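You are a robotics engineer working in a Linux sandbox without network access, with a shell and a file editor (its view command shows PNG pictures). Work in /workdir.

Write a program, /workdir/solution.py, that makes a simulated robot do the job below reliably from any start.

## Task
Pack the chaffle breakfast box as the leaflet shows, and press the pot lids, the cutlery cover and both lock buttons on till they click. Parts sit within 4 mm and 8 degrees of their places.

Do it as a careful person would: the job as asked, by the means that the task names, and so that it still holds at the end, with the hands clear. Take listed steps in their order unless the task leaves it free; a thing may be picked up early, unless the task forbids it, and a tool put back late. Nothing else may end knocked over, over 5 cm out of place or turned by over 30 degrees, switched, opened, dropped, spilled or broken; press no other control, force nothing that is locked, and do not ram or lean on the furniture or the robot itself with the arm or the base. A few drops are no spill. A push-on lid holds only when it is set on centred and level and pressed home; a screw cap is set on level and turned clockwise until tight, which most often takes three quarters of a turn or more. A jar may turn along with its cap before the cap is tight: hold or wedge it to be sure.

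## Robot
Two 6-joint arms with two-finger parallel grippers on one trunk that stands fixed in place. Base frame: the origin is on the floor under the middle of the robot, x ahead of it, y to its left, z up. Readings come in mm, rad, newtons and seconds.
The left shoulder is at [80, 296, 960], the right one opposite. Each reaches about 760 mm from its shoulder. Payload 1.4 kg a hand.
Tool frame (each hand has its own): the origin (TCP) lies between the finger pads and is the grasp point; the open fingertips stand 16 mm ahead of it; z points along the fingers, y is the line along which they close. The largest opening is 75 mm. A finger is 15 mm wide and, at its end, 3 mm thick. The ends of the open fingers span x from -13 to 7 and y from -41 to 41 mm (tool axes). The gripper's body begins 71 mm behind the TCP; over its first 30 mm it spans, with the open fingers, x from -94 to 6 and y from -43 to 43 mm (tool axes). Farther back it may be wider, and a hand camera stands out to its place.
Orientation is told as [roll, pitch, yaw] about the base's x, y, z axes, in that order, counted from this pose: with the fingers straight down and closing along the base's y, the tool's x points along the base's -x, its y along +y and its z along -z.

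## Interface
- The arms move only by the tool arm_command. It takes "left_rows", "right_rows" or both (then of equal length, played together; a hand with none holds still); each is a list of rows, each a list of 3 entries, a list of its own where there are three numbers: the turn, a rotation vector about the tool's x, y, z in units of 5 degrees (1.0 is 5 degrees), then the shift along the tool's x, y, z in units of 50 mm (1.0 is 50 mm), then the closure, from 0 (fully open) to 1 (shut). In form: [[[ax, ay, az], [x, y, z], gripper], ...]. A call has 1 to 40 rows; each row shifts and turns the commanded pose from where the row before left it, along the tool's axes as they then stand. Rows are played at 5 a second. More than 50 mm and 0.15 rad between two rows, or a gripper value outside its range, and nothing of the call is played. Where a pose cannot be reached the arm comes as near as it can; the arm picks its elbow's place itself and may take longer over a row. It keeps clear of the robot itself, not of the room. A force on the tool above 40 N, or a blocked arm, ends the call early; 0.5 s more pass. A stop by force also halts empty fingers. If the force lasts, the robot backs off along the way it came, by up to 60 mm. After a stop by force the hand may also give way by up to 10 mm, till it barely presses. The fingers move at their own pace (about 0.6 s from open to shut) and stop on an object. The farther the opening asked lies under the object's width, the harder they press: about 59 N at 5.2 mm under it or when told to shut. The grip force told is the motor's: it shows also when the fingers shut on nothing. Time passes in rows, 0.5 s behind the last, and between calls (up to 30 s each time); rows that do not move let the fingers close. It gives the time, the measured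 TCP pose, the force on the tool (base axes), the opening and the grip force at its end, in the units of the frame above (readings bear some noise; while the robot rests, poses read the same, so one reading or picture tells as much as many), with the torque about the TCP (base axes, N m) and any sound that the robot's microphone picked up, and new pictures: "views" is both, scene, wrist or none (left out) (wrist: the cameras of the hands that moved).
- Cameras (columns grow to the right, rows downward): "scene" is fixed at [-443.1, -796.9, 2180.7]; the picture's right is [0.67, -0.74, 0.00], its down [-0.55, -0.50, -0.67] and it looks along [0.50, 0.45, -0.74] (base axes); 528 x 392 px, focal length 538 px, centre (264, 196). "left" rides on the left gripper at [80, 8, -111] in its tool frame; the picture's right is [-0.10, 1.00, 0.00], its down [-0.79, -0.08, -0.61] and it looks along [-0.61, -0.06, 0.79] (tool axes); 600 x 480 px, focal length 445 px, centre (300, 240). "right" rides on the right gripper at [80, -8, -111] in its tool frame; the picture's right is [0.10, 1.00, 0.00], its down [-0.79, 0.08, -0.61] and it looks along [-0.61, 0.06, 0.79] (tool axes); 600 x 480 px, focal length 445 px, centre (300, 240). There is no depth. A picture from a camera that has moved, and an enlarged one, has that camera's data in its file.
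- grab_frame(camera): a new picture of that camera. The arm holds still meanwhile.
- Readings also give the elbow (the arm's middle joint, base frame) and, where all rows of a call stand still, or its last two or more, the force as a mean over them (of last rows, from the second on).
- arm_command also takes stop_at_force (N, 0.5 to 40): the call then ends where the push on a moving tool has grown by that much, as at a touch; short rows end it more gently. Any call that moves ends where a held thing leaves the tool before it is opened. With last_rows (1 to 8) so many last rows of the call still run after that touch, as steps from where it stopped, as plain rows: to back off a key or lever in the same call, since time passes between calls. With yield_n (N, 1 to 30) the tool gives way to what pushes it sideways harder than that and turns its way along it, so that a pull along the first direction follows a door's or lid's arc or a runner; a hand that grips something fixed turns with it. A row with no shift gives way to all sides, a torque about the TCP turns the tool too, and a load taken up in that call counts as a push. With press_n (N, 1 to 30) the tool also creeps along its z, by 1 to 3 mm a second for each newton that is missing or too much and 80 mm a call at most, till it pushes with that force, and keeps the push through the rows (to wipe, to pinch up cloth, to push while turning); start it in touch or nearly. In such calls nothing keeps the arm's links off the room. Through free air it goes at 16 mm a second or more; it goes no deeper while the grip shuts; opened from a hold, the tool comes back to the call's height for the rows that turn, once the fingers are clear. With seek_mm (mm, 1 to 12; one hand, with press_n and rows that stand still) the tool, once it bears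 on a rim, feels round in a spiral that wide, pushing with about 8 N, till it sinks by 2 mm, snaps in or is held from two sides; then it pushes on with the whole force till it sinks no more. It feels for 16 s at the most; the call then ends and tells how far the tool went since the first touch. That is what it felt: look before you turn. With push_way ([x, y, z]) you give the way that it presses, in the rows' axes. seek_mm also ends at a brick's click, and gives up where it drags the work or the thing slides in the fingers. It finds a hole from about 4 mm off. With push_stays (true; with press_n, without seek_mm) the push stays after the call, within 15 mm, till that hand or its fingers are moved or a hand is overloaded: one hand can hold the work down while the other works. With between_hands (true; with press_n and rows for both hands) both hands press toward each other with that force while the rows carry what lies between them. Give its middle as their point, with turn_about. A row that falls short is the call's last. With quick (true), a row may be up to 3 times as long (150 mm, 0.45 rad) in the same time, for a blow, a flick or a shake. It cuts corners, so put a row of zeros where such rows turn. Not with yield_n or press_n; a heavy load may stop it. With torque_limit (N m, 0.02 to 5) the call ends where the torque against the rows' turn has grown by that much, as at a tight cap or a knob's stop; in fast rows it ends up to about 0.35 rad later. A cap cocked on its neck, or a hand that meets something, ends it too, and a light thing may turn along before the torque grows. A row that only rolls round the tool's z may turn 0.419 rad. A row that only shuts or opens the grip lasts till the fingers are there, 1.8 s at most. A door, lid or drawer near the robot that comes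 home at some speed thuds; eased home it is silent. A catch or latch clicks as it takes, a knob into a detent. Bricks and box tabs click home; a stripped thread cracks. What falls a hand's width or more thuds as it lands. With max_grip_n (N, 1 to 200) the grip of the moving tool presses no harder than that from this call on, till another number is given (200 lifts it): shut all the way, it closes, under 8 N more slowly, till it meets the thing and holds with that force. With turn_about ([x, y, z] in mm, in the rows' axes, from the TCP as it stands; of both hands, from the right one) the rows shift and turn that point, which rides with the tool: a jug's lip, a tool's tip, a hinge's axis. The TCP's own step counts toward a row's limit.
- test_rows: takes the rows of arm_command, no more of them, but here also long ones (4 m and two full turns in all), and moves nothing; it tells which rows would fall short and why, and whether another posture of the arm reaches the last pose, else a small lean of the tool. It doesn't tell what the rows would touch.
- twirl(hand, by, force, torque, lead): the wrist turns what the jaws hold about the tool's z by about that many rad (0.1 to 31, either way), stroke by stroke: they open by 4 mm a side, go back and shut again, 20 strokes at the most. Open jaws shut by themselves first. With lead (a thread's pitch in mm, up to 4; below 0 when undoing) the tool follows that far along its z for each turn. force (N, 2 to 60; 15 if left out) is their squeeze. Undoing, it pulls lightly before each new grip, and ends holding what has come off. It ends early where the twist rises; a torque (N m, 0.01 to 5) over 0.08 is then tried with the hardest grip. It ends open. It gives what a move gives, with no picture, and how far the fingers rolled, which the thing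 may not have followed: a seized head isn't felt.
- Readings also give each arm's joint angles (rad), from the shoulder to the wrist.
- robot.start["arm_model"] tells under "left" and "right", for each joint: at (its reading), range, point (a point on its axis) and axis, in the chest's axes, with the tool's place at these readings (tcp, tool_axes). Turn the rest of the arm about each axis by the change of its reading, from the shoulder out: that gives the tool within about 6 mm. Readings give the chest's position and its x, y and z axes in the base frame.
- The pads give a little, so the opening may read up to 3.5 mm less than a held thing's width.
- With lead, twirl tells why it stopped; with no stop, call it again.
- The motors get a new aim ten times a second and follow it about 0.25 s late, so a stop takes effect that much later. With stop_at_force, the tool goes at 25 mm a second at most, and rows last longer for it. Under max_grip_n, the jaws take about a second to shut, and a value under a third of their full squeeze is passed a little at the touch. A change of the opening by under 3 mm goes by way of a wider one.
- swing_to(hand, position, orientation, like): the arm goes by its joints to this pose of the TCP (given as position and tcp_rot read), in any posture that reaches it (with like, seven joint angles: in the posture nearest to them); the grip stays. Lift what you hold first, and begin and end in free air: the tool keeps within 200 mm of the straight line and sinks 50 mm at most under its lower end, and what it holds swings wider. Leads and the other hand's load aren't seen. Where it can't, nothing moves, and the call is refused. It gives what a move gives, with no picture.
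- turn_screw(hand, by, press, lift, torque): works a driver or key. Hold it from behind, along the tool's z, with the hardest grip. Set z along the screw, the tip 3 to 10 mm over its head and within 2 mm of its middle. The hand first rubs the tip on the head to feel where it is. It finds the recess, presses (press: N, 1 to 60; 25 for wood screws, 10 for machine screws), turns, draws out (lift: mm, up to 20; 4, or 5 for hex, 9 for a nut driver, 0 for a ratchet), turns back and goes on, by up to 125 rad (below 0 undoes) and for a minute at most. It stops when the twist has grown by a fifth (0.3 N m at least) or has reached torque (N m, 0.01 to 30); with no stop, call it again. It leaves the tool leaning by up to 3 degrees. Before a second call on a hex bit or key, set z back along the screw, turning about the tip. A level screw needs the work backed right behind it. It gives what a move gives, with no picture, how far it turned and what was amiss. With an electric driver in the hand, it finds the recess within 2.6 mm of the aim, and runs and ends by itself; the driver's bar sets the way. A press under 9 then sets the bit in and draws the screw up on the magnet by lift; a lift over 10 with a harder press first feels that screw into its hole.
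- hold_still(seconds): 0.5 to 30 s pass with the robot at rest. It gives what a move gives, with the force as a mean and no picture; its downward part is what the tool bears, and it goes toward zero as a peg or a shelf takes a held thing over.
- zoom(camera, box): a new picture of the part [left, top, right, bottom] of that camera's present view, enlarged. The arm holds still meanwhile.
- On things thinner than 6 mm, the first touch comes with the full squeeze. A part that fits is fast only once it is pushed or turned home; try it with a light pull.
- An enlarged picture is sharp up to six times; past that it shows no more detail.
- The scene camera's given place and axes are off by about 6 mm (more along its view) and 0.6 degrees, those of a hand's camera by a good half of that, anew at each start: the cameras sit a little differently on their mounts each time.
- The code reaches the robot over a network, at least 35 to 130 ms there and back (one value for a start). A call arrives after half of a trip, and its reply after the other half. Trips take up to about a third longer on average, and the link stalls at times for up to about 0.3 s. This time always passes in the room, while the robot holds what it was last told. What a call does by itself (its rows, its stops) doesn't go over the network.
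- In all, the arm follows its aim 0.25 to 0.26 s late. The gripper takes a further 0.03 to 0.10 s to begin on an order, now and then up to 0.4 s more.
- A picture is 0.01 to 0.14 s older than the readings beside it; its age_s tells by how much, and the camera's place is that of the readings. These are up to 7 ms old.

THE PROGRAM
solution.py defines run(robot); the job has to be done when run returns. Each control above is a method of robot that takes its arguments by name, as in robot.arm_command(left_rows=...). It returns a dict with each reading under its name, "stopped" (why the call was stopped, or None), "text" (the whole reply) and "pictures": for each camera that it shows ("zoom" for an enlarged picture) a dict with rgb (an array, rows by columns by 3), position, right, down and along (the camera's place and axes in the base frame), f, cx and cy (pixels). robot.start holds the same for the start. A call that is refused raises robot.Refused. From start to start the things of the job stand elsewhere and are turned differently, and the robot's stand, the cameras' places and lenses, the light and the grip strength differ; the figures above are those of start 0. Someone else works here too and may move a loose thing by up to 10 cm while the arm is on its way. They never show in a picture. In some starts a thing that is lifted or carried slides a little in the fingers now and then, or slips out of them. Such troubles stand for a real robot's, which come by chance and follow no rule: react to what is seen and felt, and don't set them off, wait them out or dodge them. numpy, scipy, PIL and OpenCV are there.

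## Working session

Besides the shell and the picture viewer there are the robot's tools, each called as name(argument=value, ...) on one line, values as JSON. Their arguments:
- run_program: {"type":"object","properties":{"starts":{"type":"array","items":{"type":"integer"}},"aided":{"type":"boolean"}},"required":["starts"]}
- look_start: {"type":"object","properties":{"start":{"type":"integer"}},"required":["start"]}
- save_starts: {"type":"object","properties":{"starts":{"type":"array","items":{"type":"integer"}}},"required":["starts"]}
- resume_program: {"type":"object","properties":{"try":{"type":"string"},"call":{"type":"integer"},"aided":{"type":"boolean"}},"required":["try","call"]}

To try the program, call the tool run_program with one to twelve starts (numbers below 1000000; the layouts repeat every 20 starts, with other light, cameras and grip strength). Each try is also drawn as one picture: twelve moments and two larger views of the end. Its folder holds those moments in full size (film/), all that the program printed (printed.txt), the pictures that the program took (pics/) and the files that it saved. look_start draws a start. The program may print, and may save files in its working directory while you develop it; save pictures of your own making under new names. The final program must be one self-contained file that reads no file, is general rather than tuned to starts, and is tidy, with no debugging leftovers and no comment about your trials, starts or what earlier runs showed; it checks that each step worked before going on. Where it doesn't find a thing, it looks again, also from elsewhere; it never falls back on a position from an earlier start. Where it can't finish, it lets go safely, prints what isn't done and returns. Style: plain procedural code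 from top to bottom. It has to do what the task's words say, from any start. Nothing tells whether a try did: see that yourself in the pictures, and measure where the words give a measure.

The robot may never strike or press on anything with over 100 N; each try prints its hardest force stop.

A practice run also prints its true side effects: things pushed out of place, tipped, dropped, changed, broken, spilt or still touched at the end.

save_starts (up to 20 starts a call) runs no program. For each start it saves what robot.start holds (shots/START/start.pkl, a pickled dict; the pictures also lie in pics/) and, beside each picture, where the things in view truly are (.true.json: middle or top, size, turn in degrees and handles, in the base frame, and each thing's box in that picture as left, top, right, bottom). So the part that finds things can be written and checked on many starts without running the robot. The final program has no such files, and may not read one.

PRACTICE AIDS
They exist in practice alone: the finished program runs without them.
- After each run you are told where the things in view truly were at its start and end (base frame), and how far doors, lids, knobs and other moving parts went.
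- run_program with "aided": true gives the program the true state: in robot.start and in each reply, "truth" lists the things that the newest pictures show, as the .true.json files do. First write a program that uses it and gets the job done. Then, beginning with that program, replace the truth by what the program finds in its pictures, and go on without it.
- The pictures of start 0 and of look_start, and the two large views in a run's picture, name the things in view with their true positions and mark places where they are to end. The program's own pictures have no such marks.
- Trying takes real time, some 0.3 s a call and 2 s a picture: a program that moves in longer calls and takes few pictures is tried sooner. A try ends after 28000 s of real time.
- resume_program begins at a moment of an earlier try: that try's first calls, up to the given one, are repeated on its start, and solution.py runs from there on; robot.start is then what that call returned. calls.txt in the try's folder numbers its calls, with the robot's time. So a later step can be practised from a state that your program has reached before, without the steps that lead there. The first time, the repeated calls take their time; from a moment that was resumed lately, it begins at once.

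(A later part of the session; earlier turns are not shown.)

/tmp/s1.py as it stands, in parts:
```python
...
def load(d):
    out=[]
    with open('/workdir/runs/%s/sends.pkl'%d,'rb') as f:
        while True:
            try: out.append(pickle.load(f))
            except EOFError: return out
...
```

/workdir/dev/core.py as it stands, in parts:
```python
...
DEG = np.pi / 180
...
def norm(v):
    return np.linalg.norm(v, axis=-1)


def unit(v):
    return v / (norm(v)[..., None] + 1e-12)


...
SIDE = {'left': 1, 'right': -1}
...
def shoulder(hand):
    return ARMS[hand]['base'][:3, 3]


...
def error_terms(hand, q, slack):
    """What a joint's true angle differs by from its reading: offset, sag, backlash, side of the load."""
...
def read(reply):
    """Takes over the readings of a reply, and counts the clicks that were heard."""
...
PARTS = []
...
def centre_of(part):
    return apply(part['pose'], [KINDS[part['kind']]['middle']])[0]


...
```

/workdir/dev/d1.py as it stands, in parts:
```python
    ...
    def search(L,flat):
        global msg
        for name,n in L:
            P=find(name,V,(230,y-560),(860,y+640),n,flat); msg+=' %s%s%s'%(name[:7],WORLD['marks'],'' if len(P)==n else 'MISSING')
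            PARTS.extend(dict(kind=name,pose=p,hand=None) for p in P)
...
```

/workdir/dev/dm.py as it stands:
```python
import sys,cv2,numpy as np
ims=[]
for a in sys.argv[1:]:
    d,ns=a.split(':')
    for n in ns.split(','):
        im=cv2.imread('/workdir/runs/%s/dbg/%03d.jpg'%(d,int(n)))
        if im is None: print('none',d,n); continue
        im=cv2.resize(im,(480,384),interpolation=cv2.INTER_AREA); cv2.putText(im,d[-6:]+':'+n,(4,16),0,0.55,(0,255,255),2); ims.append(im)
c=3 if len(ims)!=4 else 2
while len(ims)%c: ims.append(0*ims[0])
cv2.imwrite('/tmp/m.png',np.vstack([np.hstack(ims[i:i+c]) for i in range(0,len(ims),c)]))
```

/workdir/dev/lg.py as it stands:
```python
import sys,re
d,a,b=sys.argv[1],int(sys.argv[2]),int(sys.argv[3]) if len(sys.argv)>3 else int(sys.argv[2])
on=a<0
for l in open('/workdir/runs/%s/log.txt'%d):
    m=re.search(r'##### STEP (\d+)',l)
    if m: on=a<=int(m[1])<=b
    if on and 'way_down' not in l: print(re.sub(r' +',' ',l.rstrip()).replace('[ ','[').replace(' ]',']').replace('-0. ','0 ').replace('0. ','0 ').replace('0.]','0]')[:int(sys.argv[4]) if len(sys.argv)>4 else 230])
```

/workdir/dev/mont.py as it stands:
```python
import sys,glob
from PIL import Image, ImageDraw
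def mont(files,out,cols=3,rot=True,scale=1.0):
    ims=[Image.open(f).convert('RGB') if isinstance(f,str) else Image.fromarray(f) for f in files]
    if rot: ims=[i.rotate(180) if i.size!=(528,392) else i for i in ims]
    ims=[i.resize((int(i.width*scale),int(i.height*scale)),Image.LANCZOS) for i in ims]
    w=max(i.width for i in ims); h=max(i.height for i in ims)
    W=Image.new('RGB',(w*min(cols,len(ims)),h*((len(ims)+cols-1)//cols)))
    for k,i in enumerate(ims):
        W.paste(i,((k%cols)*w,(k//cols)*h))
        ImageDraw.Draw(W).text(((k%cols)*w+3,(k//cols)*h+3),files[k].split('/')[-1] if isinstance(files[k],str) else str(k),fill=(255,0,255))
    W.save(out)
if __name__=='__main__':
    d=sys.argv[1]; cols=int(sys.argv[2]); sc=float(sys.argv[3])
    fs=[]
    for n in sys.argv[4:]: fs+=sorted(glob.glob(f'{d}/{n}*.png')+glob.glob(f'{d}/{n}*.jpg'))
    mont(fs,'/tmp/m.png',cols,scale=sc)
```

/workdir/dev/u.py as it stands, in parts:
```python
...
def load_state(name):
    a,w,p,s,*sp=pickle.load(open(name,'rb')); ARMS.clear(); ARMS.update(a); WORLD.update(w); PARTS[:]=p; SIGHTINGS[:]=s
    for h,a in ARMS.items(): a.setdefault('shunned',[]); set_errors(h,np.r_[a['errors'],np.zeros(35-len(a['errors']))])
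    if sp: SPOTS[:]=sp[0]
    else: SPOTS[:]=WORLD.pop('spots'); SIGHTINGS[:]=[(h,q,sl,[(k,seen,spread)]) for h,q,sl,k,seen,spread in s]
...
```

View /tmp/m.png

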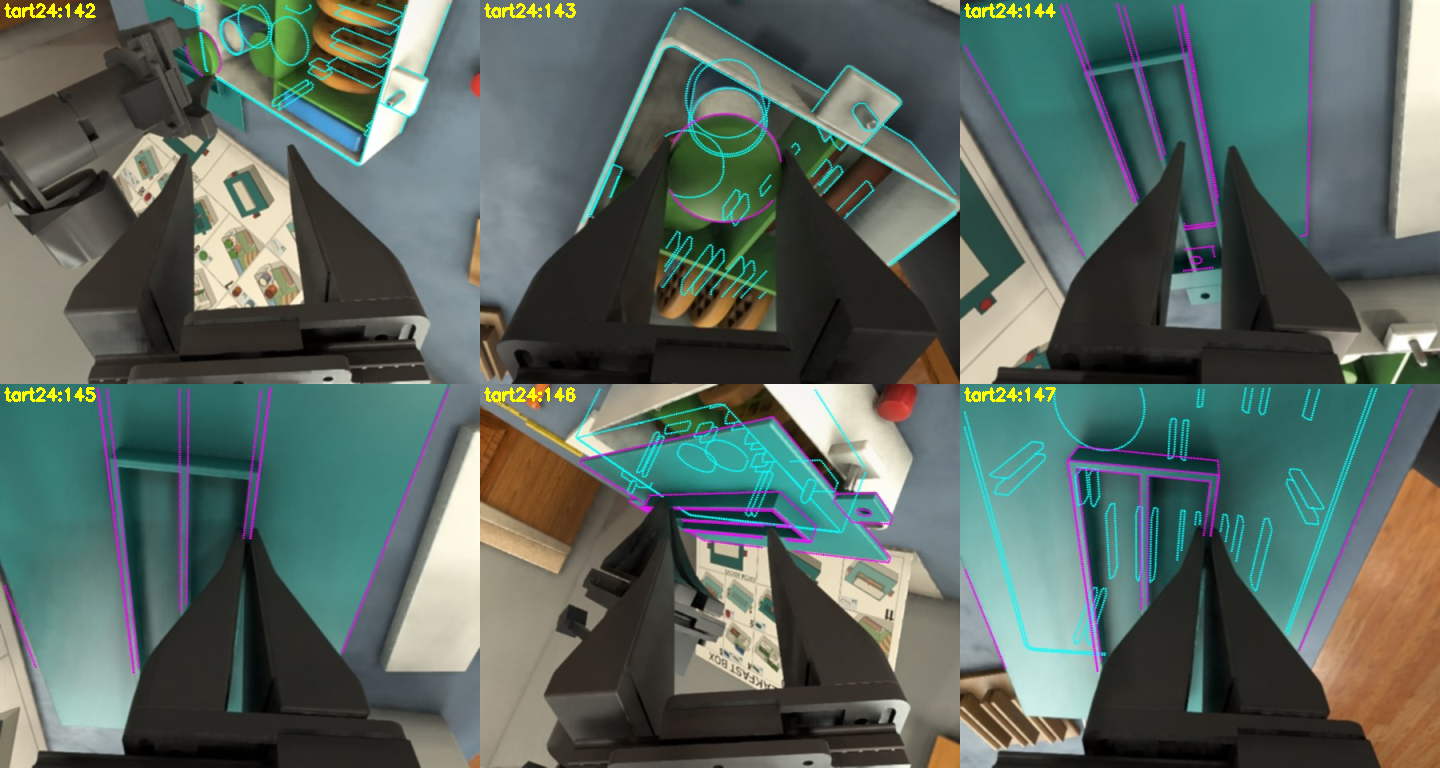

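```bash
cd /workdir; cat > /tmp/k3.py <<'E'
import re,glob,sys,collections
D=collections.defaultdict(list)
for f in sorted(glob.glob('runs/02[2-3]_start*/log.txt')):
    L=open(f).read().split('\n'); cur=None
    for i,l in enumerate(L):
        m=re.search(r'grab (left|right) ([a-z ]+) \[',l)
        if m: cur=m.group(2); continue
        if cur and 'observe' in l:
            s=re.findall(r' s([\d.]+) d',l)[-1]; D[cur].append((float(s),f[7]+f[14:16],l.split()[2])); cur=None
for k,v in sorted(D.items()):
    v=sorted(v); print(k,len(v),'med',v[len(v)//2][0],' '.join('%.2f(%s %s)'%x for x in v[:9]))
E
python3 /tmp/k3.py; python3 dev/lg.py 023_start26 6 9 170 | cut -c1-200 | grep -n -B3 -A40 "778" | head -70
```

```text
box 14 med 0.79 0.10(223 p51) 0.69(229 p36) 0.73(321 p47) 0.75(233 p47) 0.76(324 p41) 0.76(326 p50) 0.78(227 p44) 0.79(236 p47) 0.80(325 p47)
button 32 med 0.97 0.00(236 p174) 0.00(326 p180) 0.05(328 p171) 0.69(223 p45) 0.76(321 p44) 0.76(326 p47) 0.81(328 p163) 0.83(328 p177) 0.89(321 p193)
chaffle 52 med 0.97 0.11(326 p132) 0.53(328 p109) 0.70(236 p124) 0.80(231 p99) 0.84(227 p101) 0.87(328 p119) 0.92(236 p44) 0.93(227 p89) 0.93(229 p98)
cheese pot 21 med 0.89 0.42(326 p155) 0.50(229 p110) 0.57(321 p166) 0.73(231 p117) 0.83(321 p35) 0.85(322 p36) 0.88(223 p162) 0.88(320 p136) 0.88(322 p163)
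cover 7 med 1.0 1.00(227 p159) 1.00(229 p150) 1.00(236 p208) 1.00(321 p209) 1.00(322 p206) 1.00(326 p204) 1.00(328 p193)
fork 8 med 0.94 0.87(321 p197) 0.91(227 p147) 0.91(326 p192) 0.94(229 p138) 0.94(320 p243) 0.96(236 p196) 0.97(322 p191) 0.97(328 p181)
ice pack 29 med 0.9 0.47(223 p127) 0.58(231 p82) 0.59(231 p84) 0.60(231 p83) 0.61(231 p86) 0.62(223 p131) 0.64(223 p130) 0.66(231 p85) 0.68(223 p128)
lid 11 med 0.89 0.64(324 p145) 0.69(321 p183) 0.79(229 p124) 0.80(326 p169) 0.84(328 p157) 0.89(231 p132) 0.90(227 p133) 0.95(320 p216) 0.95(322 p177)
long divider 22 med 0.64 0.01(325 p105) 0.02(325 p84) 0.04(223 p59) 0.06(325 p55) 0.13(325 p61) 0.15(325 p73) 0.28(326 p58) 0.29(325 p67) 0.52(321 p65)
pot lid 45 med 0.95 0.79(229 p116) 0.82(238 p40) 0.84(238 p41) 0.86(321 p179) 0.87(321 p172) 0.89(326 p44) 0.90(238 p43) 0.91(238 p44) 0.91(321 p41)
sausage 25 med 1.0 0.93(320 p83) 0.96(322 p121) 0.99(223 p105) 0.99(227 p64) 0.99(231 p62) 0.99(320 p77) 0.99(322 p108) 0.99(326 p88) 1.00(223 p113)
short divider 43 med 0.83 0.06(223 p73) 0.07(236 p67) 0.09(326 p70) 0.13(322 p89) 0.13(322 p95) 0.18(322 p83) 0.27(322 p70) 0.29(322 p63) 0.45(223 p87)
spoon 10 med 0.9 0.86(227 p153) 0.86(328 p187) 0.89(229 p144) 0.89(326 p198) 0.90(322 p197) 0.90(322 p42) 0.91(231 p36) 0.96(321 p203) 0.97(236 p202)
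syrup pot 21 med 0.99 0.94(236 p148) 0.96(324 p125) 0.96(328 p137) 0.97(326 p149) 0.98(227 p113) 0.98(227 p35) 0.98(322 p39) 0.98(326 p41) 0.99(223 p156)
```

```bash
cd /workdir; python3 dev/lg.py 023_start26 9 9 190 | cut -c1-220 | head -60; python3 dev/lg.py 023_start28 15 16 190 | cut -c1-220 | head -60
```

```text
 713.2 c529 p125 ##### STEP 9 chaffle
 713.2 c529 p125 grab left chaffle [775. 143. 763.] mark -1.28 which 0 span 37 UNSOUND lean63 roll42 at [-2. 0 32.] slant [-45. 0 32.]
 718.2 c532 p126 observe chaffle s0.99 d[0 -0.2 -0.4 -0.3 -0.6 0.9] warp [0 0.1 -0.1 0 0 -0]
 721.4 c535 p126 settle -> [-0.7 0.8 -1.5]
 722.4 c536 p126 lower -> [34.5 23. 11.5 0] left 40.10 F [-13. 2. 2.] xy [1.2 0.8]
 731.8 c545 p130 recover !!! the fingers met something beside the chaffle [59.1, 23.9]
 731.8 c545 p130 grab left chaffle [775. 143. 763.] mark -1.46 which 0 span 35 UNSOUND lean63 roll42 at [0 0 32.] slant [-46. 0 -33.]
 736.8 c548 p131 observe chaffle s0.96 d[-1.9 0.8 0.2 -0.1 0.9 -1.7] warp [-0.1 0 0.1 0 0 0.1]
 744.2 c556 p131 lower -> [34.3 22.8 11.4 0] left 0.40 F [-13. 2. 4.] xy [-0.2 0.3]
 751.2 c559 p131 recover !!! the fingers did not shut on the chaffle [58.6, 23.9]
 752.8 c560 p131 grab left chaffle [770 141. 763.] mark 0.60 which 0 span 30 UNSOUND lean55 roll48 at [-12. 0 33.] slant [-47. 0 -3.]
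 759.9 c563 p132 observe chaffle s0.11 d[0 0 0 0 0 0] warp [0 0 0 0 0 0]
 759.9 c563 p132 recover !!! the chaffle is not where it was [50.4, 23.9]
 759.9 c563 p132 look_for chaffle
 771.4 c573 p137 look_for -> [807. 133. 746.] [0 1. 0]
 771.4 c573 p137 seat_error -> chaffle [439.7 85.8 -20] 114.12
 771.4 c573 p137 recover !!! no hand can get hold of the chaffle [50.4, 23.9]
 771.4 c573 p137 look_for chaffle
 786.9 c585 p143 look_for -> [807. 132. 746.] [0 1. 0]
 786.9 c585 p143 seat_error -> chaffle [439.2 84.5 -20] 114.13
 786.9 c585 p143 recover !!! no hand can get hold of the chaffle [50.4, 23.9]
 786.9 c585 p143 look_for chaffle
 798.7 c595 p148 look_for -> [807. 134. 746.] [0 1. 0]
 798.7 c595 p148 seat_error -> chaffle [439.9 86.6 -20] 114.03
 798.7 c595 p148 GIVING UP STEP 9 no hand can get hold of the chaffle
 809.3 c600 p148 === CHECKPOINT step 10 call 600 cpu 130 rss 376 01:54
1007.5 c752 p162 ##### STEP 15 button
1007.5 c752 p162 grab right button [420 -210 747.] mark 16.04 which 0 span 20 lean22 roll0 at [4. 0 19.] slant [0 0 0]
1011.9 c755 p163 observe button s0.81 d[-0.3 -0.4 -0.2 0 0 0.1] warp [-0.2 0 -0.5 0 0 0]
1017.5 c760 p163 lower -> [0] left 0.24 F [-1. 1. 1.] xy [1.4 -0.3]
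1020.1 c763 p163 grab -> opening 18.40
1021.6 c765 p164 set_down right button [426. 95. 806.] drop 0.00 lean22 roll0
1031.9 c770 p166 in_hand True slid [0.1 -0.2 0 0.5 3.4 -0.3]
1031.9 c770 p166 observe box s0.82 d[0.1 -0.3 0 0 0 0] button s0.77 d[-0.3 0.1 0 0.2 0.1 0] warp [0.4 0 0.3 0 0 -0]
1039.2 c777 p166 settle -> [-0.5 -0.1 -1.8]
1041.8 c780 p166 lower -> [9. 4. -3.5] left 1.62 F [2. 1. 4.] xy [0.1 -0]
1041.8 c780 p166 press right
1043.4 c782 p166 TEXT heard: snap
1046.0 c783 p166 press -> 1 [0.6 -0.4 0.6]
1049.4 c786 p166 === CHECKPOINT step 16 call 786 cpu 150 rss 363 02:02
1049.4 c786 p166 ##### STEP 16 button
1049.4 c786 p166 grab right button [457. -169. 747.] mark 16.47 which 0 span 20 lean8 roll0 at [0 0 20] slant [0 0 0]
1055.8 c789 p167 observe button s1.00 d[0 0 0 0 0 0] warp [0 0 0 0 0 0]
1059.7 c792 p167 lower -> [0] left 0.02 F [1. 0 0] xy [0.8 0]
1064.3 c797 p167 recover !!! the fingers did not shut on the button [48.6, 47.8]
1065.6 c798 p167 grab right button [457. -169. 747.] mark 14.61 which 0 span 20 lean12 roll0 at [3. 0 19.] slant [0 0 0]
1069.0 c801 p168 observe button s1.00 d[0 0 0 0 0 0] warp [0 0 0 0 0 -0]
1072.8 c804 p168 settle -> [2.2 0.2 2.8]
1074.0 c805 p168 lower -> [0] left -0.11 F [3. 1. -1.] xy [0.5 -0.3]
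1076.8 c808 p168 recover !!! the fingers did not shut on the button [48.6, 33.1]
1078.7 c809 p168 grab right button [458. -168. 747.] mark 13.98 which 0 span 20 lean35 roll0 at [-8. 0 18.] slant [0 0 0]
1082.5 c812 p169 observe button s1.00 d[0 0 0 0 0 0] warp [0 0 0 0 0 -0]
1086.3 c815 p169 lower -> [0] left 2.06 F [3. -1. -0] xy [2.9 -0.2]
1088.7 c818 p169 settle -> [0.4 -0.1 2.5]
1091.1 c820 p169 recover !!! the fingers did not shut on the button [48.6, 41.3]
1092.9 c821 p169 grab right button [458. -168. 747.] mark 13.93 which 0 span 20 lean0 roll0 at [2. 0 17.] slant [0 0 0]
1097.2 c824 p170 observe button s1.00 d[0 0 0 0 0 0] warp [0 0 0 0 0 0]
1101.0 c827 p170 lower -> [0] left -1.90 F [-5. 0 2.] xy [-0.2 0.2]
1104.6 c831 p170 recover !!! the fingers did not shut on the button [48.6, 31.0]
1106.5 c832 p170 grab right button [459. -168. 747.] mark 12.60 which 0 span 20 lean42 roll0 at [9. 0 18.] slant [0 0 0]
1114.7 c835 p171 observe button s0.05 d[0 0 0 0 0 0] warp [0 0 0 0 0 0]
1114.7 c835 p171 recover !!! the button is not where it was [48.6, 37.0]
1114.7 c835 p171 look_for button
1124.8 c845 p176 look_for -> [554. -157. 747.] [0 0 1.]
1124.8 c845 p176 seat_error -> button [112.1 -5.9 -66.5] 1.83
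1124.8 c845 p176 grab right button [554. -157. 747.] mark 16.02 which 0 span 20 lean15 roll0 at [4. 0 19.] slant [0 0 0]
1130.3 c848 p177 observe button s0.83 d[0.5 0.7 -0.2 0 0 -0] warp [-0.1 0 -0.5 0 0 -0]
1133.0 c850 p177 lower -> [0] left -0.51 F [-4. -2. 0] xy [1.7 0.3]
1136.5 c854 p177 grab -> opening 18.90
1137.9 c856 p178 set_down right button [442. -151. 806.] drop 0.00 lean15 roll0
1148.5 c861 p180 observe box s0.73 d[-0.8 -0.5 0 0 -0.1 -0.1] button s0.96 d[0.3 -0.3 0.6 -0.4 0.4 -0.1] warp [0.2 -0.2 0.2 -0.2 0 -0.1]
1155.5 c868 p180 lower -> [9. 4. -3.5] left 0.43 F [2. 1. 3.] xy [0.9 0.3]
1155.5 c868 p180 press right
1156.8 c870 p180 TEXT heard: snap
1159.1 c871 p180 press -> 1 [0.4 -0.3 0.1]
1162.5 c874 p180 === CHECKPOINT step 17 call 874 cpu 162 rss 363 02:05
```

```bash
cd /workdir; cat runs/023_start26/printed.txt | head -30; ls shots | head -30; ls states; cat > /tmp/k4.py <<'E'
import sys; sys.path.insert(0,'/workdir/dev')
from u import *
import core,glob
for k in range(20):
    f='/workdir/states/start%d/state.pkl'%k
    if not os.path.exists(f): print(k,'none'); continue
    load_state(f)
    out=[]
    for p in PARTS:
        if p['kind'] in('chaffle','ice pack','rack') and p['pose'] is not None:
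            c=centre_of(p); h=min(SIDE,key=lambda h:norm((c-shoulder(h))[:2])); aw=(c-shoulder(h))[:2]
            ang=np.degrees(np.arccos(min(1,abs(unit(aw)@p['pose'][:2,0]))))
            out.append('%s%s %.0f/%.0f'%(p['kind'][:4],'' if p['pose'][2,2]>0.9 else '(flat)',norm(aw),ang))
    print(k,' | '.join(sorted(out)))
E
grep -n "def load_state\|def save_state" -A6 dev/u.py; python3 /tmp/k4.py
```

```text
ended, setbacks 9 failed [(9, 'no hand can get hold of the chaffle')]
0
1
10
11
12
13
14
15
16
17
18
19
2
3
4
5
6
7
8
9
start0
start1
start10
start11
start12
start13
start14
start15
start16
start17
start18
start19
start2
start3
start4
start5
start6
start7
start8
start9
46:def save_state(name='state.pkl'):
47-    pickle.dump((ARMS,{k:v for k,v in WORLD.items() if k!='robot'},PARTS,SIGHTINGS,SPOTS),open(name,'wb'))
48:def load_state(name):
49-    a,w,p,s,*sp=pickle.load(open(name,'rb')); ARMS.clear(); ARMS.update(a); WORLD.update(w); PARTS[:]=p; SIGHTINGS[:]=s
50-    for h,a in ARMS.items(): a.setdefault('shunned',[]); set_errors(h,np.r_[a['errors'],np.zeros(35-len(a['errors']))])
51-    if sp: SPOTS[:]=sp[0]
52-    else: SPOTS[:]=WORLD.pop('spots'); SIGHTINGS[:]=[(h,q,sl,[(k,seen,spread)]) for h,q,sl,k,seen,spread in s]
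53-def show_cal():
54-    for h,a in ARMS.items(): e=a['errors']; print(h,sum(s[0]==h for s in SIGHTINGS),e[:3],*np.degrees(e[3:6])[None],*np.degrees(e[6:30]).reshape(-1,6),e[30:])
0 chaf 272/70 | chaf 396/42 | chaf 497/9 | chaf(flat) 494/68 | ice  575/86 | rack 401/76
1 chaf 293/45 | chaf 457/8 | chaf 502/88 | chaf 708/89 | ice  691/1 | rack 398/81
2 chaf 273/78 | chaf 317/51 | chaf 349/47 | chaf 697/59 | ice  621/59 | rack 424/68
3 chaf 311/20 | chaf 362/43 | chaf 376/44 | chaf 444/85 | ice  738/84 | rack 405/75
4 chaf 356/86 | chaf 455/63 | chaf 465/5 | chaf 678/56 | ice  737/48 | rack 387/76
5 chaf 265/63 | chaf 454/58 | chaf 528/39 | chaf(flat) 350/14 | ice  525/82 | rack 398/67
6 chaf 299/4 | chaf 363/21 | chaf 492/86 | chaf 737/89 | ice  574/62 | rack 393/82
7 chaf 295/68 | chaf 310/71 | chaf 425/83 | chaf 496/81 | ice  666/61 | rack 402/81
8 chaf 299/67 | chaf 402/85 | chaf 431/56 | chaf 710/59 | ice  724/72 | rack 417/86
9 chaf 243/86 | chaf 412/2 | chaf 487/86 | chaf 636/68 | ice  573/43 | rack 383/61
10 chaf 332/54 | chaf 356/17 | chaf 409/77 | chaf 693/30 | ice  726/30 | rack 425/77
11 chaf 248/81 | chaf 263/70 | chaf 379/84 | chaf 478/43 | ice  626/52 | rack 326/88
12 chaf 277/90 | chaf 341/43 | chaf 390/81 | chaf 574/30 | ice  749/75 | rack 397/84
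13 chaf 344/77 | chaf 399/76 | chaf 462/78 | chaf 516/39 | ice  628/0 | rack 414/77
14 chaf 282/60 | chaf 405/53 | chaf 673/11 | chaf(flat) 350/36 | ice  479/57 | rack 391/74
15 chaf 264/25 | chaf 474/38 | chaf 635/66 | chaf 669/23 | ice  591/9 | rack 348/72
16 chaf 273/23 | chaf 485/66 | chaf 488/54 | chaf 560/78 | ice  664/54 | rack 409/67
17 chaf 463/52 | chaf 560/51 | chaf 652/38 | chaf 729/59 | ice  447/10 | rack 389/57
18 chaf 232/72 | chaf 430/69 | chaf 569/8 | chaf 713/6 | ice  613/60 | rack 345/60
19 chaf 327/60 | chaf 407/22 | chaf 517/60 | chaf 747/69 | ice  659/51 | rack 434/68
```

```bash
cd /workdir; for f in runs/023_start*/log.txt runs/022_start*/log.txt; do grep -B5 "fingers met" $f | grep -v "^--" | cut -c1-190 | sed "s/^/${f:5:11} /" | grep -E "grab|lower|settle|met"; done; cat /tmp/s1.py
```

```text
023_start20  273.7 c195 p54 grab left long divider [686. 265. 775.] mark 13.98 which 0 span 3  lean49 roll1 at [22.  0. 51.] slant [-0. -0. -1.]
023_start20  284.5 c202 p55  settle -> [-1.3 -0.1 -2.8]
023_start20  285.5 c203 p55  lower -> [8.3 0. ] left 14.16 F [ 1. -0.  2.] xy [ 1.8 -0.7]
023_start20  292.9 c210 p58 recover !!! the fingers met something beside the long divider [25.0, 22.0]
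023_start20  471.4 c348 p82 grab left sausage [678. 451. 750.] mark 3.86 which 0 span 22  lean51 roll4 at [ 7.  0. 17.] slant [  4.   0. -10.]
023_start20  482.9 c354 p83  settle -> [2.9 0.7 2.3]
023_start20  485.1 c356 p83  lower -> [9.6 0. ] left 5.12 F [ 2. -0.  0.] xy [1.7 1. ]
023_start20  492.7 c363 p86 recover !!! the fingers met something beside the sausage [29.2, 22.0]
023_start21  768.0 c574 p142 grab left chaffle [762. 225. 763.] mark 1.74 which 0 span 32 UNSOUND lean55 roll45 at [ 5.  0. 31.] slant [-46.  -0.  19.]
023_start21  775.8 c580 p143  settle -> [-0.7  1.7 -0.9]
023_start21  776.8 c581 p143  lower -> [34.3 22.8 11.4  0. ] left 40.05 F [10. -0. -2.] xy [2.2 1.4]
023_start21  786.7 c590 p147 recover !!! the fingers met something beside the chaffle [50.6, 22.0]
023_start24  474.0 c343 p82 grab left ice pack [796. 368. 767.] mark 2.75 which 0 span 39 UNSOUND lean64 roll0 at [-29.   0.  50.] slant [ -0.  -0. -35.]
023_start24  485.2 c350 p83  settle -> [1.4 0.2 2.7]
023_start24  487.1 c352 p83  lower -> [7.2 0. ] left 5.31 F [-13.   0.   2.] xy [ 1.9 -1.4]
023_start24  495.4 c359 p86 recover !!! the fingers met something beside the ice pack [66.3, 54.9]
023_start26  713.2 c529 p125 grab left chaffle [775. 143. 763.] mark -1.28 which 0 span 37 UNSOUND lean63 roll42 at [-2.  0. 32.] slant [-45.   0.  32.]
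023_start26  721.4 c535 p126  settle -> [-0.7  0.8 -1.5]
023_start26  722.4 c536 p126  lower -> [34.5 23.  11.5  0. ] left 40.10 F [-13.   2.   2.] xy [1.2 0.8]
023_start26  731.8 c545 p130 recover !!! the fingers met something beside the chaffle [59.1, 23.9]
023_start28  648.1 c487 p108 grab left chaffle [471. 251. 769.] mark 17.12 which 0 span 13  lean3 roll1 at [ 3.  0. 46.] slant [0. 0. 0.]
023_start28  656.1 c494 p109  lower -> [8.8 0. ] left 15.22 F [-2. -0.  4.] xy [ 0.8 -0.1]
023_start28  666.5 c503 p113 recover !!! the fingers met something beside the chaffle [35.2, 21.9]
022_start31  472.9 c349 p82 grab left ice pack [485.  40. 770.] mark 8.80 which 0 span 24  lean13 roll0 at [-3.  0. 54.] slant [0. 0. 0.]
022_start31  485.9 c356 p83  settle -> [ 0.6 -1.7  1.9]
022_start31  486.9 c357 p83  lower -> [7.5 0. ] left 15.55 F [-2. -1.  3.] xy [ 4.1 -2.5]
022_start31  486.9 c357 p83 recover !!! the fingers met something beside the ice pack [47.7, 23.8]
022_start38  143.0 c93 p38  lower -> [-3.5] left -1.38 F [-1. -1.  5.] xy [-0.6  0.2]
022_start38  146.0 c96 p38 grab right pot lid [ 388. -100.  745.] mark 14.80 which 0 span 45  lean0 roll0 at [-2.  0. 17.] slant [-0.  0.  0.]
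022_start38  156.0 c103 p39  settle -> [  2.  -18.8  35.5]
022_start38  158.0 c104 p39  lower -> [0.] left 47.95 F [-9. -6. 28.] xy [  2.3 -19.4]
022_start38  158.0 c104 p39 recover !!! the fingers met something beside the pot lid [74.9, 60.4]
022_start38  158.0 c104 p39 grab right pot lid [387. -97. 745.] mark 14.64 which 0 span 45  lean8 roll0 at [ 2.  0. 17.] slant [0. 0. 0.]
022_start38  168.0 c111 p40  settle -> [  4.  -21.3  36.9]
022_start38  169.9 c112 p40  lower -> [0.] left 50.36 F [-6. -3. 29.] xy [  4.2 -21.2]
022_start38  169.9 c112 p40 recover !!! the fingers met something beside the pot lid [74.9, 65.8]
022_start38  169.9 c112 p40 grab right pot lid [386. -96. 744.] mark 14.97 which 0 span 45  lean0 roll0 at [-1.  0. 18.] slant [0. 0. 0.]
022_start38  180.1 c119 p41  settle -> [  3.9 -18.9  35.3]
022_start38  182.0 c120 p41  lower -> [0.] left 44.96 F [-11.  -6.  30.] xy [  3.6 -19.5]
022_start38  182.0 c120 p41 recover !!! the fingers met something beside the pot lid [74.9, 61.9]
022_start38  182.0 c120 p41 grab right pot lid [386. -96. 744.] mark 15.04 which 0 span 45  lean1 roll0 at [-3.  0. 18.] slant [0. 0. 0.]
022_start38  191.9 c127 p42  settle -> [ 3.4 -9.  33.4]
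022_start38  193.7 c128 p42  lower -> [0.] left 44.59 F [-7. -2. 30.] xy [ 3.6 -9.4]
022_start38  193.7 c128 p42 recover !!! the fingers met something beside the pot lid [74.9, 59.0]
022_start38  193.7 c128 p42 grab right pot lid [386. -97. 744.] mark 14.90 which 0 span 45  lean1 roll0 at [-4.  0. 18.] slant [0. 0. 0.]
022_start38  203.3 c135 p43  settle -> [  3.6 -12.5  33.2]
022_start38  205.3 c136 p43  lower -> [0.] left 44.28 F [-7. -3. 30.] xy [  3.4 -12.8]
022_start38  205.3 c136 p43 recover !!! the fingers met something beside the pot lid [74.9, 63.4]
022_start38  205.3 c136 p43 grab right pot lid [387. -97. 743.] mark 14.58 which 0 span 45  lean0 roll0 at [ 3.  0. 18.] slant [0. 0. 0.]
022_start38  214.3 c142 p44  settle -> [ 1.3 -7.7 32.2]
022_start38  216.1 c143 p44  lower -> [0.] left 43.28 F [-8. -1. 29.] xy [ 2.2 -9.1]
022_start38  216.1 c143 p44 GIVING UP STEP 0 the fingers met something beside the pot lid
import sys,pickle; sys.path.insert(0,'/workdir/dev')
from u import *
def load(d):
    out=[]
    with open('/workdir/runs/%s/sends.pkl'%d,'rb') as f:
        while True:
            try: out.append(pickle.load(f))
            except EOFError: return out
if __name__=='__main__':
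    S=load(sys.argv[1])
    for i,(h,q0,a0,aim,q,F,c1,c2,p) in enumerate(S):
        if int(sys.argv[2])<=i<=int(sys.argv[3]): print(i,h,c1,c2,p,'q',(q/DEG).round(1),'aim-q',((aim-q)/DEG).round(2))
```

```bash
cd /workdir; cat > /tmp/k5.py <<'E'
import sys,pickle,glob; sys.path.insert(0,'/workdir/dev'); sys.path.insert(0,'/tmp')
from u import *
import core
from s1 import load
load_state('/workdir/states/start5/state.pkl')
for d in sorted(glob.glob('/workdir/runs/023_start*')):
    S=load(os.path.basename(d)); rows=[]
    for h,q0,a0,aim,q,F,c1,c2,p in S:
        if c1=='slide' and c2 in('settle','lower','rise') and p is None:
            tq=np.diag(error_terms(h,q,np.zeros(6))[:,6:12]); rows.append((h=='left',q-q0,aim-q,tq))
    out=d[-7:]
    for j in (1,2,3):
        X=[];y=[]
        for l,dq,r,tq in rows:
            if abs(dq[j])>0.4*DEG and abs(r[j])<2*DEG: s=np.sign(dq[j]); X.append([s,s*abs(tq[j]),1,tq[j]]); y.append(r[j]/DEG)
        X=np.array(X);y=np.array(y); c=np.linalg.lstsq(X,y,rcond=None)[0]
        out+=' | j%d n%d %s sd %.2f tq %.1f-%.1f'%(j,len(y),c.round(3),(y-X@c).std(),*np.percentile(X[:,3],[5,95]))
    print(out)
E
python3 /tmp/k5.py
```

```text
start20 | j1 n117 [0.25 0.01 0.07 0.03] sd 0.30 tq 6.0-13.0 | j2 n128 [-0.17  0.07  0.56 -0.25] sd 0.49 tq 3.6-5.5 | j3 n141 [ 0.2  -0.23  0.2   0.16] sd 0.42 tq 0.0-0.9
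start21 | j1 n109 [-0.01  0.04 -0.36  0.05] sd 0.29 tq 7.2-13.3 | j2 n122 [ 0.07  0.01  1.57 -0.4 ] sd 0.57 tq 3.4-5.3 | j3 n137 [ 0.15 -0.19  0.1   0.26] sd 0.36 tq -0.1-1.0
start22 | j1 n105 [-0.33  0.07  0.07 -0.01] sd 0.27 tq 5.7-13.1 | j2 n112 [ 0.48 -0.06 -1.28  0.23] sd 0.65 tq 3.4-5.5 | j3 n135 [ 0.09  0.05  0.4  -0.64] sd 0.55 tq -0.0-0.9
start24 | j1 n83 [ 0.05  0.03  0.03 -0.  ] sd 0.28 tq 5.4-13.6 | j2 n111 [ 0.27 -0.05  0.42 -0.17] sd 0.60 tq 3.6-5.8 | j3 n114 [0.05 0.21 0.1  0.33] sd 0.42 tq 0.0-1.2
start25 | j1 n23 [ 0.25  0.02  0.78 -0.08] sd 0.19 tq 6.7-12.5 | j2 n31 [-0.35  0.1  -0.87  0.21] sd 0.32 tq 3.4-5.1 | j3 n33 [ 0.01  0.56 -0.07 -0.22] sd 0.26 tq 0.0-0.5
start26 | j1 n117 [ 0.31  0.01 -0.33  0.05] sd 0.34 tq 6.0-13.7 | j2 n124 [-0.4   0.13  0.92 -0.27] sd 0.54 tq 3.4-5.7 | j3 n138 [ 0.2  -0.1   0.05  0.24] sd 0.42 tq 0.0-1.2
start28 | j1 n118 [0.23 0.01 0.04 0.01] sd 0.32 tq 6.6-13.5 | j2 n123 [ 0.43 -0.07 -0.54  0.04] sd 0.58 tq 3.4-5.5 | j3 n153 [ 0.24 -0.41  0.4  -0.76] sd 0.56 tq -0.3-1.1
```

```bash
cd /workdir; sed -n 555,562p runs/023_start26/calls.txt | cut -c1-250; python3 dev/dm.py 023_start26:125,130,131 023_start21:142,147,148; python3 dev/lg.py 023_start21 9 9 190 | cut -c1-220 | head -40
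```

```text
555 743.3 s arm_command
556 744.2 s arm_command
557 745.0 s arm_command
558 749.2 s arm_command
559 751.2 s arm_command
560 752.8 s arm_command
561 754.6 s arm_command
562 759.9 s arm_command
 768.0 c574 p142 ##### STEP 9 chaffle
 768.0 c574 p142 grab left chaffle [762. 225. 763.] mark 1.74 which 0 span 32 UNSOUND lean55 roll45 at [5. 0 31.] slant [-46. 0 19.]
 773.0 c577 p143 observe chaffle s1.00 d[-1.9 -1.2 -0.9 -0.5 -0.9 0.5] warp [0 0.2 -0.3 0 0 -0.1]
 775.8 c580 p143 settle -> [-0.7 1.7 -0.9]
 776.8 c581 p143 lower -> [34.3 22.8 11.4 0] left 40.05 F [10 0 -2.] xy [2.2 1.4]
 786.7 c590 p147 recover !!! the fingers met something beside the chaffle [50.6, 22.0]
 786.7 c590 p147 grab left chaffle [763. 222. 762.] mark 1.73 which 0 span 35 UNSOUND lean50 roll46 at [-4. 0 35.] slant [-46. 0 20]
 791.6 c593 p148 observe chaffle s0.99 d[2.3 -0.4 -0.7 -0.5 0.4 -0.9] warp [0.2 -0.1 -0.1 0 0 0]
 795.2 c597 p148 settle -> [-1.8 -1.3 -1.6]
 799.2 c601 p148 lower -> [33.6 22.4 11.2 0] left -0.54 F [-12. 0 4.] xy [-0.1 0.1]
 800.7 c604 p148 TEXT stopped in row 1 (left hand): the held thing left the tool; the commanded pose is now the measured one
 806.1 c606 p148 grab -> opening 12.30
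 811.8 c610 p149 in_hand True slid [-1.8 1. 17.1 -0.3 1.4 -0.2]
 811.8 c610 p149 set_down left chaffle [399. 64. 743.] drop 0.00 lean11 roll0
 829.1 c616 p151 observe box s0.81 d[0 -0.6 0 0 0.1 0.1] chaffle s0.82 d[-0.2 0.4 0.5 0 0 0.1] warp [0.1 0.2 0 0 -0.3 -0]
 836.7 c623 p151 lower -> [13. 8. -3.5] left 8.15 F [-1. -1. 5.] xy [1.6 -0]
 838.5 c626 p153 observe box s0.78 d[-0.6 0.1 0 0 0.1 0.1] chaffle s0.84 d[0.1 0 -0.4 0 0 0.1] warp [-0.3 0 0.6 0 -0.3 0]
 846.4 c633 p153 lower -> [13. 8. -3.5] left 7.12 F [-1. 0 5.] xy [0.8 0.1]
 848.1 c636 p155 in_hand True slid [12.4 0.2 5.7 0.3 -14.2 0.1]
 848.1 c636 p155 observe box s0.79 d[0.1 -0.1 0 0 0 -0] chaffle s0.92 d[0 -0.1 0.2 -0.1 -0.3 -0.1] warp [0.1 0.2 0.4 0 -0.2 -0]
 848.1 c636 p155 recover !!! the chaffle has slid in the fingers [12.0, 22.0]
 854.6 c638 p155 set_down left chaffle [398. 64. 743.] drop 4.38 lean26 roll0
 865.8 c642 p157 observe box s0.76 d[0.2 0 0.1 0 0 -0.2] chaffle s0.90 d[0.1 -0.5 -0.4 -0.4 0.7 -0.8] warp [-0.1 0 0.4 0 0 0.1]
 870.9 c646 p157 settle -> [-0.7 0.2 -0.4]
 873.1 c649 p157 lower -> [13. 8. 4.4] left 4.13 F [3. 0 1.] xy [0.3 -0.1]
 878.7 c654 p159 observe box s0.83 d[0.7 -0.3 0.1 0 0 0] chaffle s0.91 d[-0.1 0.3 -0.5 0 0 0.9] warp [-0.2 0.3 0.5 0 -0.1 -0]
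 878.7 c654 p159 seat_error -> chaffle [0 0.6 -0.6] 0.82
 880.5 c655 p159 === CHECKPOINT step 10 call 655 cpu 162 rss 393 01:56
```

View /tmp/m.png

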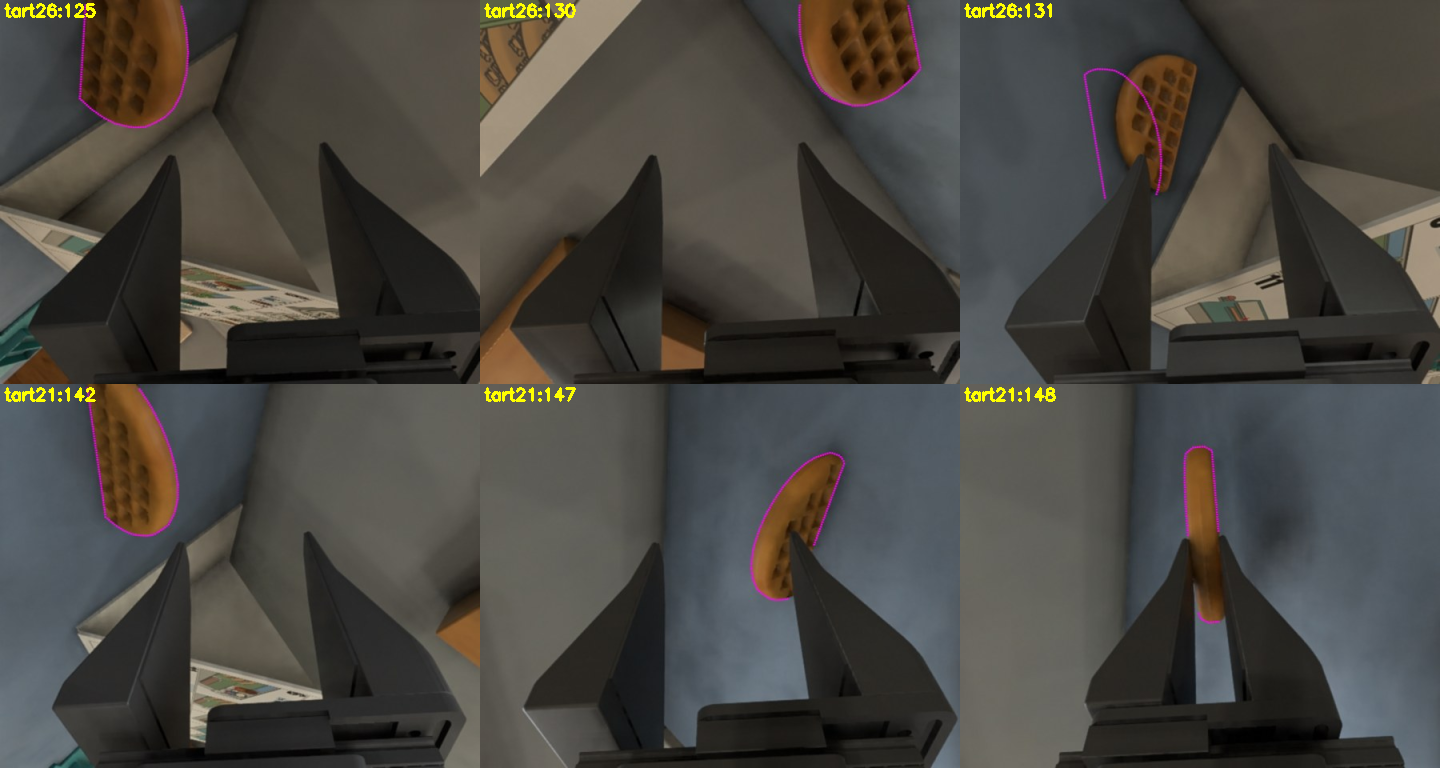

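```bash
cd /workdir; cat dev/ed.py; grep -n "def prior_at" -A8 src/g_finding.py; grep -n "def near\|def best_views" -A6 src/g_finding.py; grep -n "def hidden" -A14 src/a_geometry.py; grep -n "def unit\|def norm\|def heading" -A3 src/a_geometry.py; cat dev/dry.py | head -70
```

```text
import re
def sub(f,a,b,n=1):
    p='/workdir/src/'+f+('' if f.endswith('.py') else '.py'); s=open(p).read()
    assert s.count(a)>=1,(f,a[:60]); assert n==0 or s.count(a)==n,(f,a[:60],s.count(a))
    open(p,'w').write(s.replace(a,b))
def put(f,name,text):
    """replace a top-level function (text may hold several, or be empty)"""
    p='/workdir/src/'+f+('' if f.endswith('.py') else '.py'); s=open(p).read()
    m=re.search(r'^def %s\(.*?(?=^\S|\Z)'%name,s,re.S|re.M) if False else re.search(r'^def %s\([^\n]*\n(?:(?:[ \t][^\n]*)?\n)*'%name,s+'\n',re.M)
    assert m,(f,name)
    tail=s[m.end():]; new=s[:m.start()]+(text.strip('\n')+'\n\n\n' if text.strip() else '')+tail
    open(p,'w').write(new.rstrip('\n')+'\n')
79:def prior_at(pose, point, frame, *sigmas):
80-    """A prior for a pose, with spreads along the axes of a frame and turns about a point of the part."""
81-    axes = frame.copy()
82-    axes[:3, 3] = apply(pose, [point])[0]
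83-    change = adjoint(inverse(axes) @ pose)
84-    return change.T @ weights(*sigmas) @ change
85-
86-
87-def dropped(shape, pose, others):
53:def best_views(views, point, count=5):
54-    """The nearest views that show a point."""
55-    around = point + 12 * directions(-1, 1)
56-    shown = [v for v in views if sees(v, around).mean() > 0.6]
57-    return sorted(shown, key=lambda v: norm(v['pose'][:3, 3] - point))[:count]
58-
59-
--
66:def near(point, others, distance=260):
67-    return [p for p in others if norm(centre_of(p) - point) < distance]
68-
69-
70-def at_rest(shape, pose):
71-    """The nearest pose in which the part rests on the table."""
72-    poses = (pose @ shape['alike'])[:, None] @ inverse(shape['rests'])
127:def hidden(points, eye, solids):
128-    """Which points the solids hide from the eye."""
129-    if not len(points):
130-        return np.zeros(0, bool)
131-    length = norm(eye - points)
132-    rays = (eye - points) / length[:, None]
133-    ends = np.c_[np.vstack([points.min(0), points.max(0), eye])]
134-    low, high = ends.min(0) - 12, ends.max(0) + 12
135-    near = [planes for planes, corners in solids if (corners.max(0) > low).all() and (corners.min(0) < high).all()]
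136-    if not near:
137-        return np.zeros(len(points), bool)
138-    starts = np.cumsum([0] + [len(p) for p in near[:-1]])
139-    planes = np.vstack(near)
140-    slope = planes[:, :3] @ rays.T
141-    t = -(planes[:, :3] @ points.T + planes[:, 3:]) / np.where(abs(slope) < 1e-9, 1e-9, slope)
74:def norm(v):
75-    return np.linalg.norm(v, axis=-1)
76-
77-
78:def unit(v):
79-    return v / (norm(v)[..., None] + 1e-12)
80-
81-
82:def heading(M):
83-    return np.arctan2(M[..., 1, 0], M[..., 0, 0])
84-
85-
"""kinematic dry run of the planner: python3 dry.py state.pkl [v]"""
import sys; sys.path.insert(0,'/workdir/dev')
from u import *
import functools,traceback
OUT=[]; W={}
def tdesc(t): return 'l%.0f'%np.degrees(np.arccos(-t[2,2]))
def send(hand,path=(),rest=0,**o):
    arm=ARMS[hand]; path=list(path); W['t']+=0.6+0.2*(len(path)+rest)
    if path: arm['aim']=path[-1]; arm['q']=path[-1].copy()
    want=(1-arm['closure'])*75; arm['opening']=max(want,W.get(hand,0)) if want<0.1 else want
core.STICTION=0*core.STICTION; core.send=send; core.take=lambda h:dict(hand=h); core.resync=lambda h:None
def observe(views,things): core.update_held(); return {h:np.eye(4) for h in SIDE},[1.]*len(things)
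core.observe=observe; core.find_in_hand=lambda p,v,*a:True; core.look_for_bearer=lambda p:None; core.fit_widely=lambda p,*a,**k:(p['pose'],0,1.,99,[]); core.fit_part=lambda p,*a,**k:(p['pose'],0,1.,99,[])
def press(h,g,p,heard): WORLD['heard']+=1
core.press=press
def wrap(name,f):
    o=getattr(core,name)
    def g(*a,**k): f(*a,**k); return o(*a,**k)
    setattr(core,name,g)
def on_grab(h,p,g): W[h]=g['width'][0]; OUT.append('g%s%s%s%s'%(h[0].upper(),tdesc(p['pose']@g['tool'][0]),'' if g['sound'][0] else '~%.0f'%np.degrees(norm(unscrew(inverse(g['grip'][0])@g['tool'][0])[3:])),'w%d'%g['which'][0] if g['which'][0] and p['kind']!='box' else ''))
def on_ho(p,plan): W[OTHER[p['hand']]]=plan['taken']['width'][0]; OUT.append('HO')
wrap('grab',on_grab); wrap('hand_over',on_ho)
wrap('set_down',lambda p,t,w,b=None:OUT.append(('seat' if b else 'park')+tdesc(t['poses'](w)[0]@inverse(p['grasp']))+('d%.0f'%t['drop'](w)[0] if t['drop'](w)[0]>.5 else '')))
wrap('drag',lambda h,t,l,p:OUT.append('drag%.0f/%.0f'%(norm((p-l['pose'])[:2,3]),unscrew(inverse(l['pose'])@p)[5]/DEG)))
wrap('recover',lambda t:OUT.append('!!'+str(t)+'!!'))
_route=core.route
def route(hand,goal,maps):
    r=_route(hand,goal,maps)
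    if r is None:
        q=np.array([true_joints(hand),goal]); OUT.append('<noroute %s %s head%s gap%s body%s>'%(hand,sys._getframe(2).f_code.co_name,headroom(hand,q,maps).round(),arm_gap(hand,q).round(),body_gap(hand,q).round()))
    return r
core.route=route
core.print=lambda *a:None
def dry(f):
    reset(); load_state(f); W['t']=0; t0=time.process_time()
    for h,a in ARMS.items(): a.update(q=read_joints(h,home(h)),sag=np.zeros(6),opening=75.); a['aim']=a['q'].copy()
    for p in PARTS:
        if 'divider' in p['kind']: p['on']=[s for s in PARTS if s['kind']=='stand'][0]
    res=[]; [s.setdefault('place',s['pose']) for s in PARTS if s['kind']=='stand']
    try:
        for k,(fn,a) in enumerate([(core.bring_box_near,())]+[(core.do_step,s) for s in STEPS]):
            OUT.clear(); OUT.append('%d%s:'%(k-1,a[0][:2] if a else ''))
            try: core.persist(fn,*a,tries=4)
            finally: res.append(' '.join(OUT))
    except Setback as e: res.append('FAILED '+str(e))
    except Exception: res.append(traceback.format_exc()[-600:])
    if 'v' not in sys.argv: res=[r for r in res if len(r.split())>3 or '~' in r or 'FAIL' in r]
    print(f.split('/')[-2][-7:],'t%.0f cpu%.0f'%(W['t'],time.process_time()-t0),' | '.join(res),flush=True)
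if __name__=='__main__':
    for s in sys.argv[1].split(','): dry(__import__('glob').glob('/workdir/states/start%s/state.pkl'%s)[0])
```

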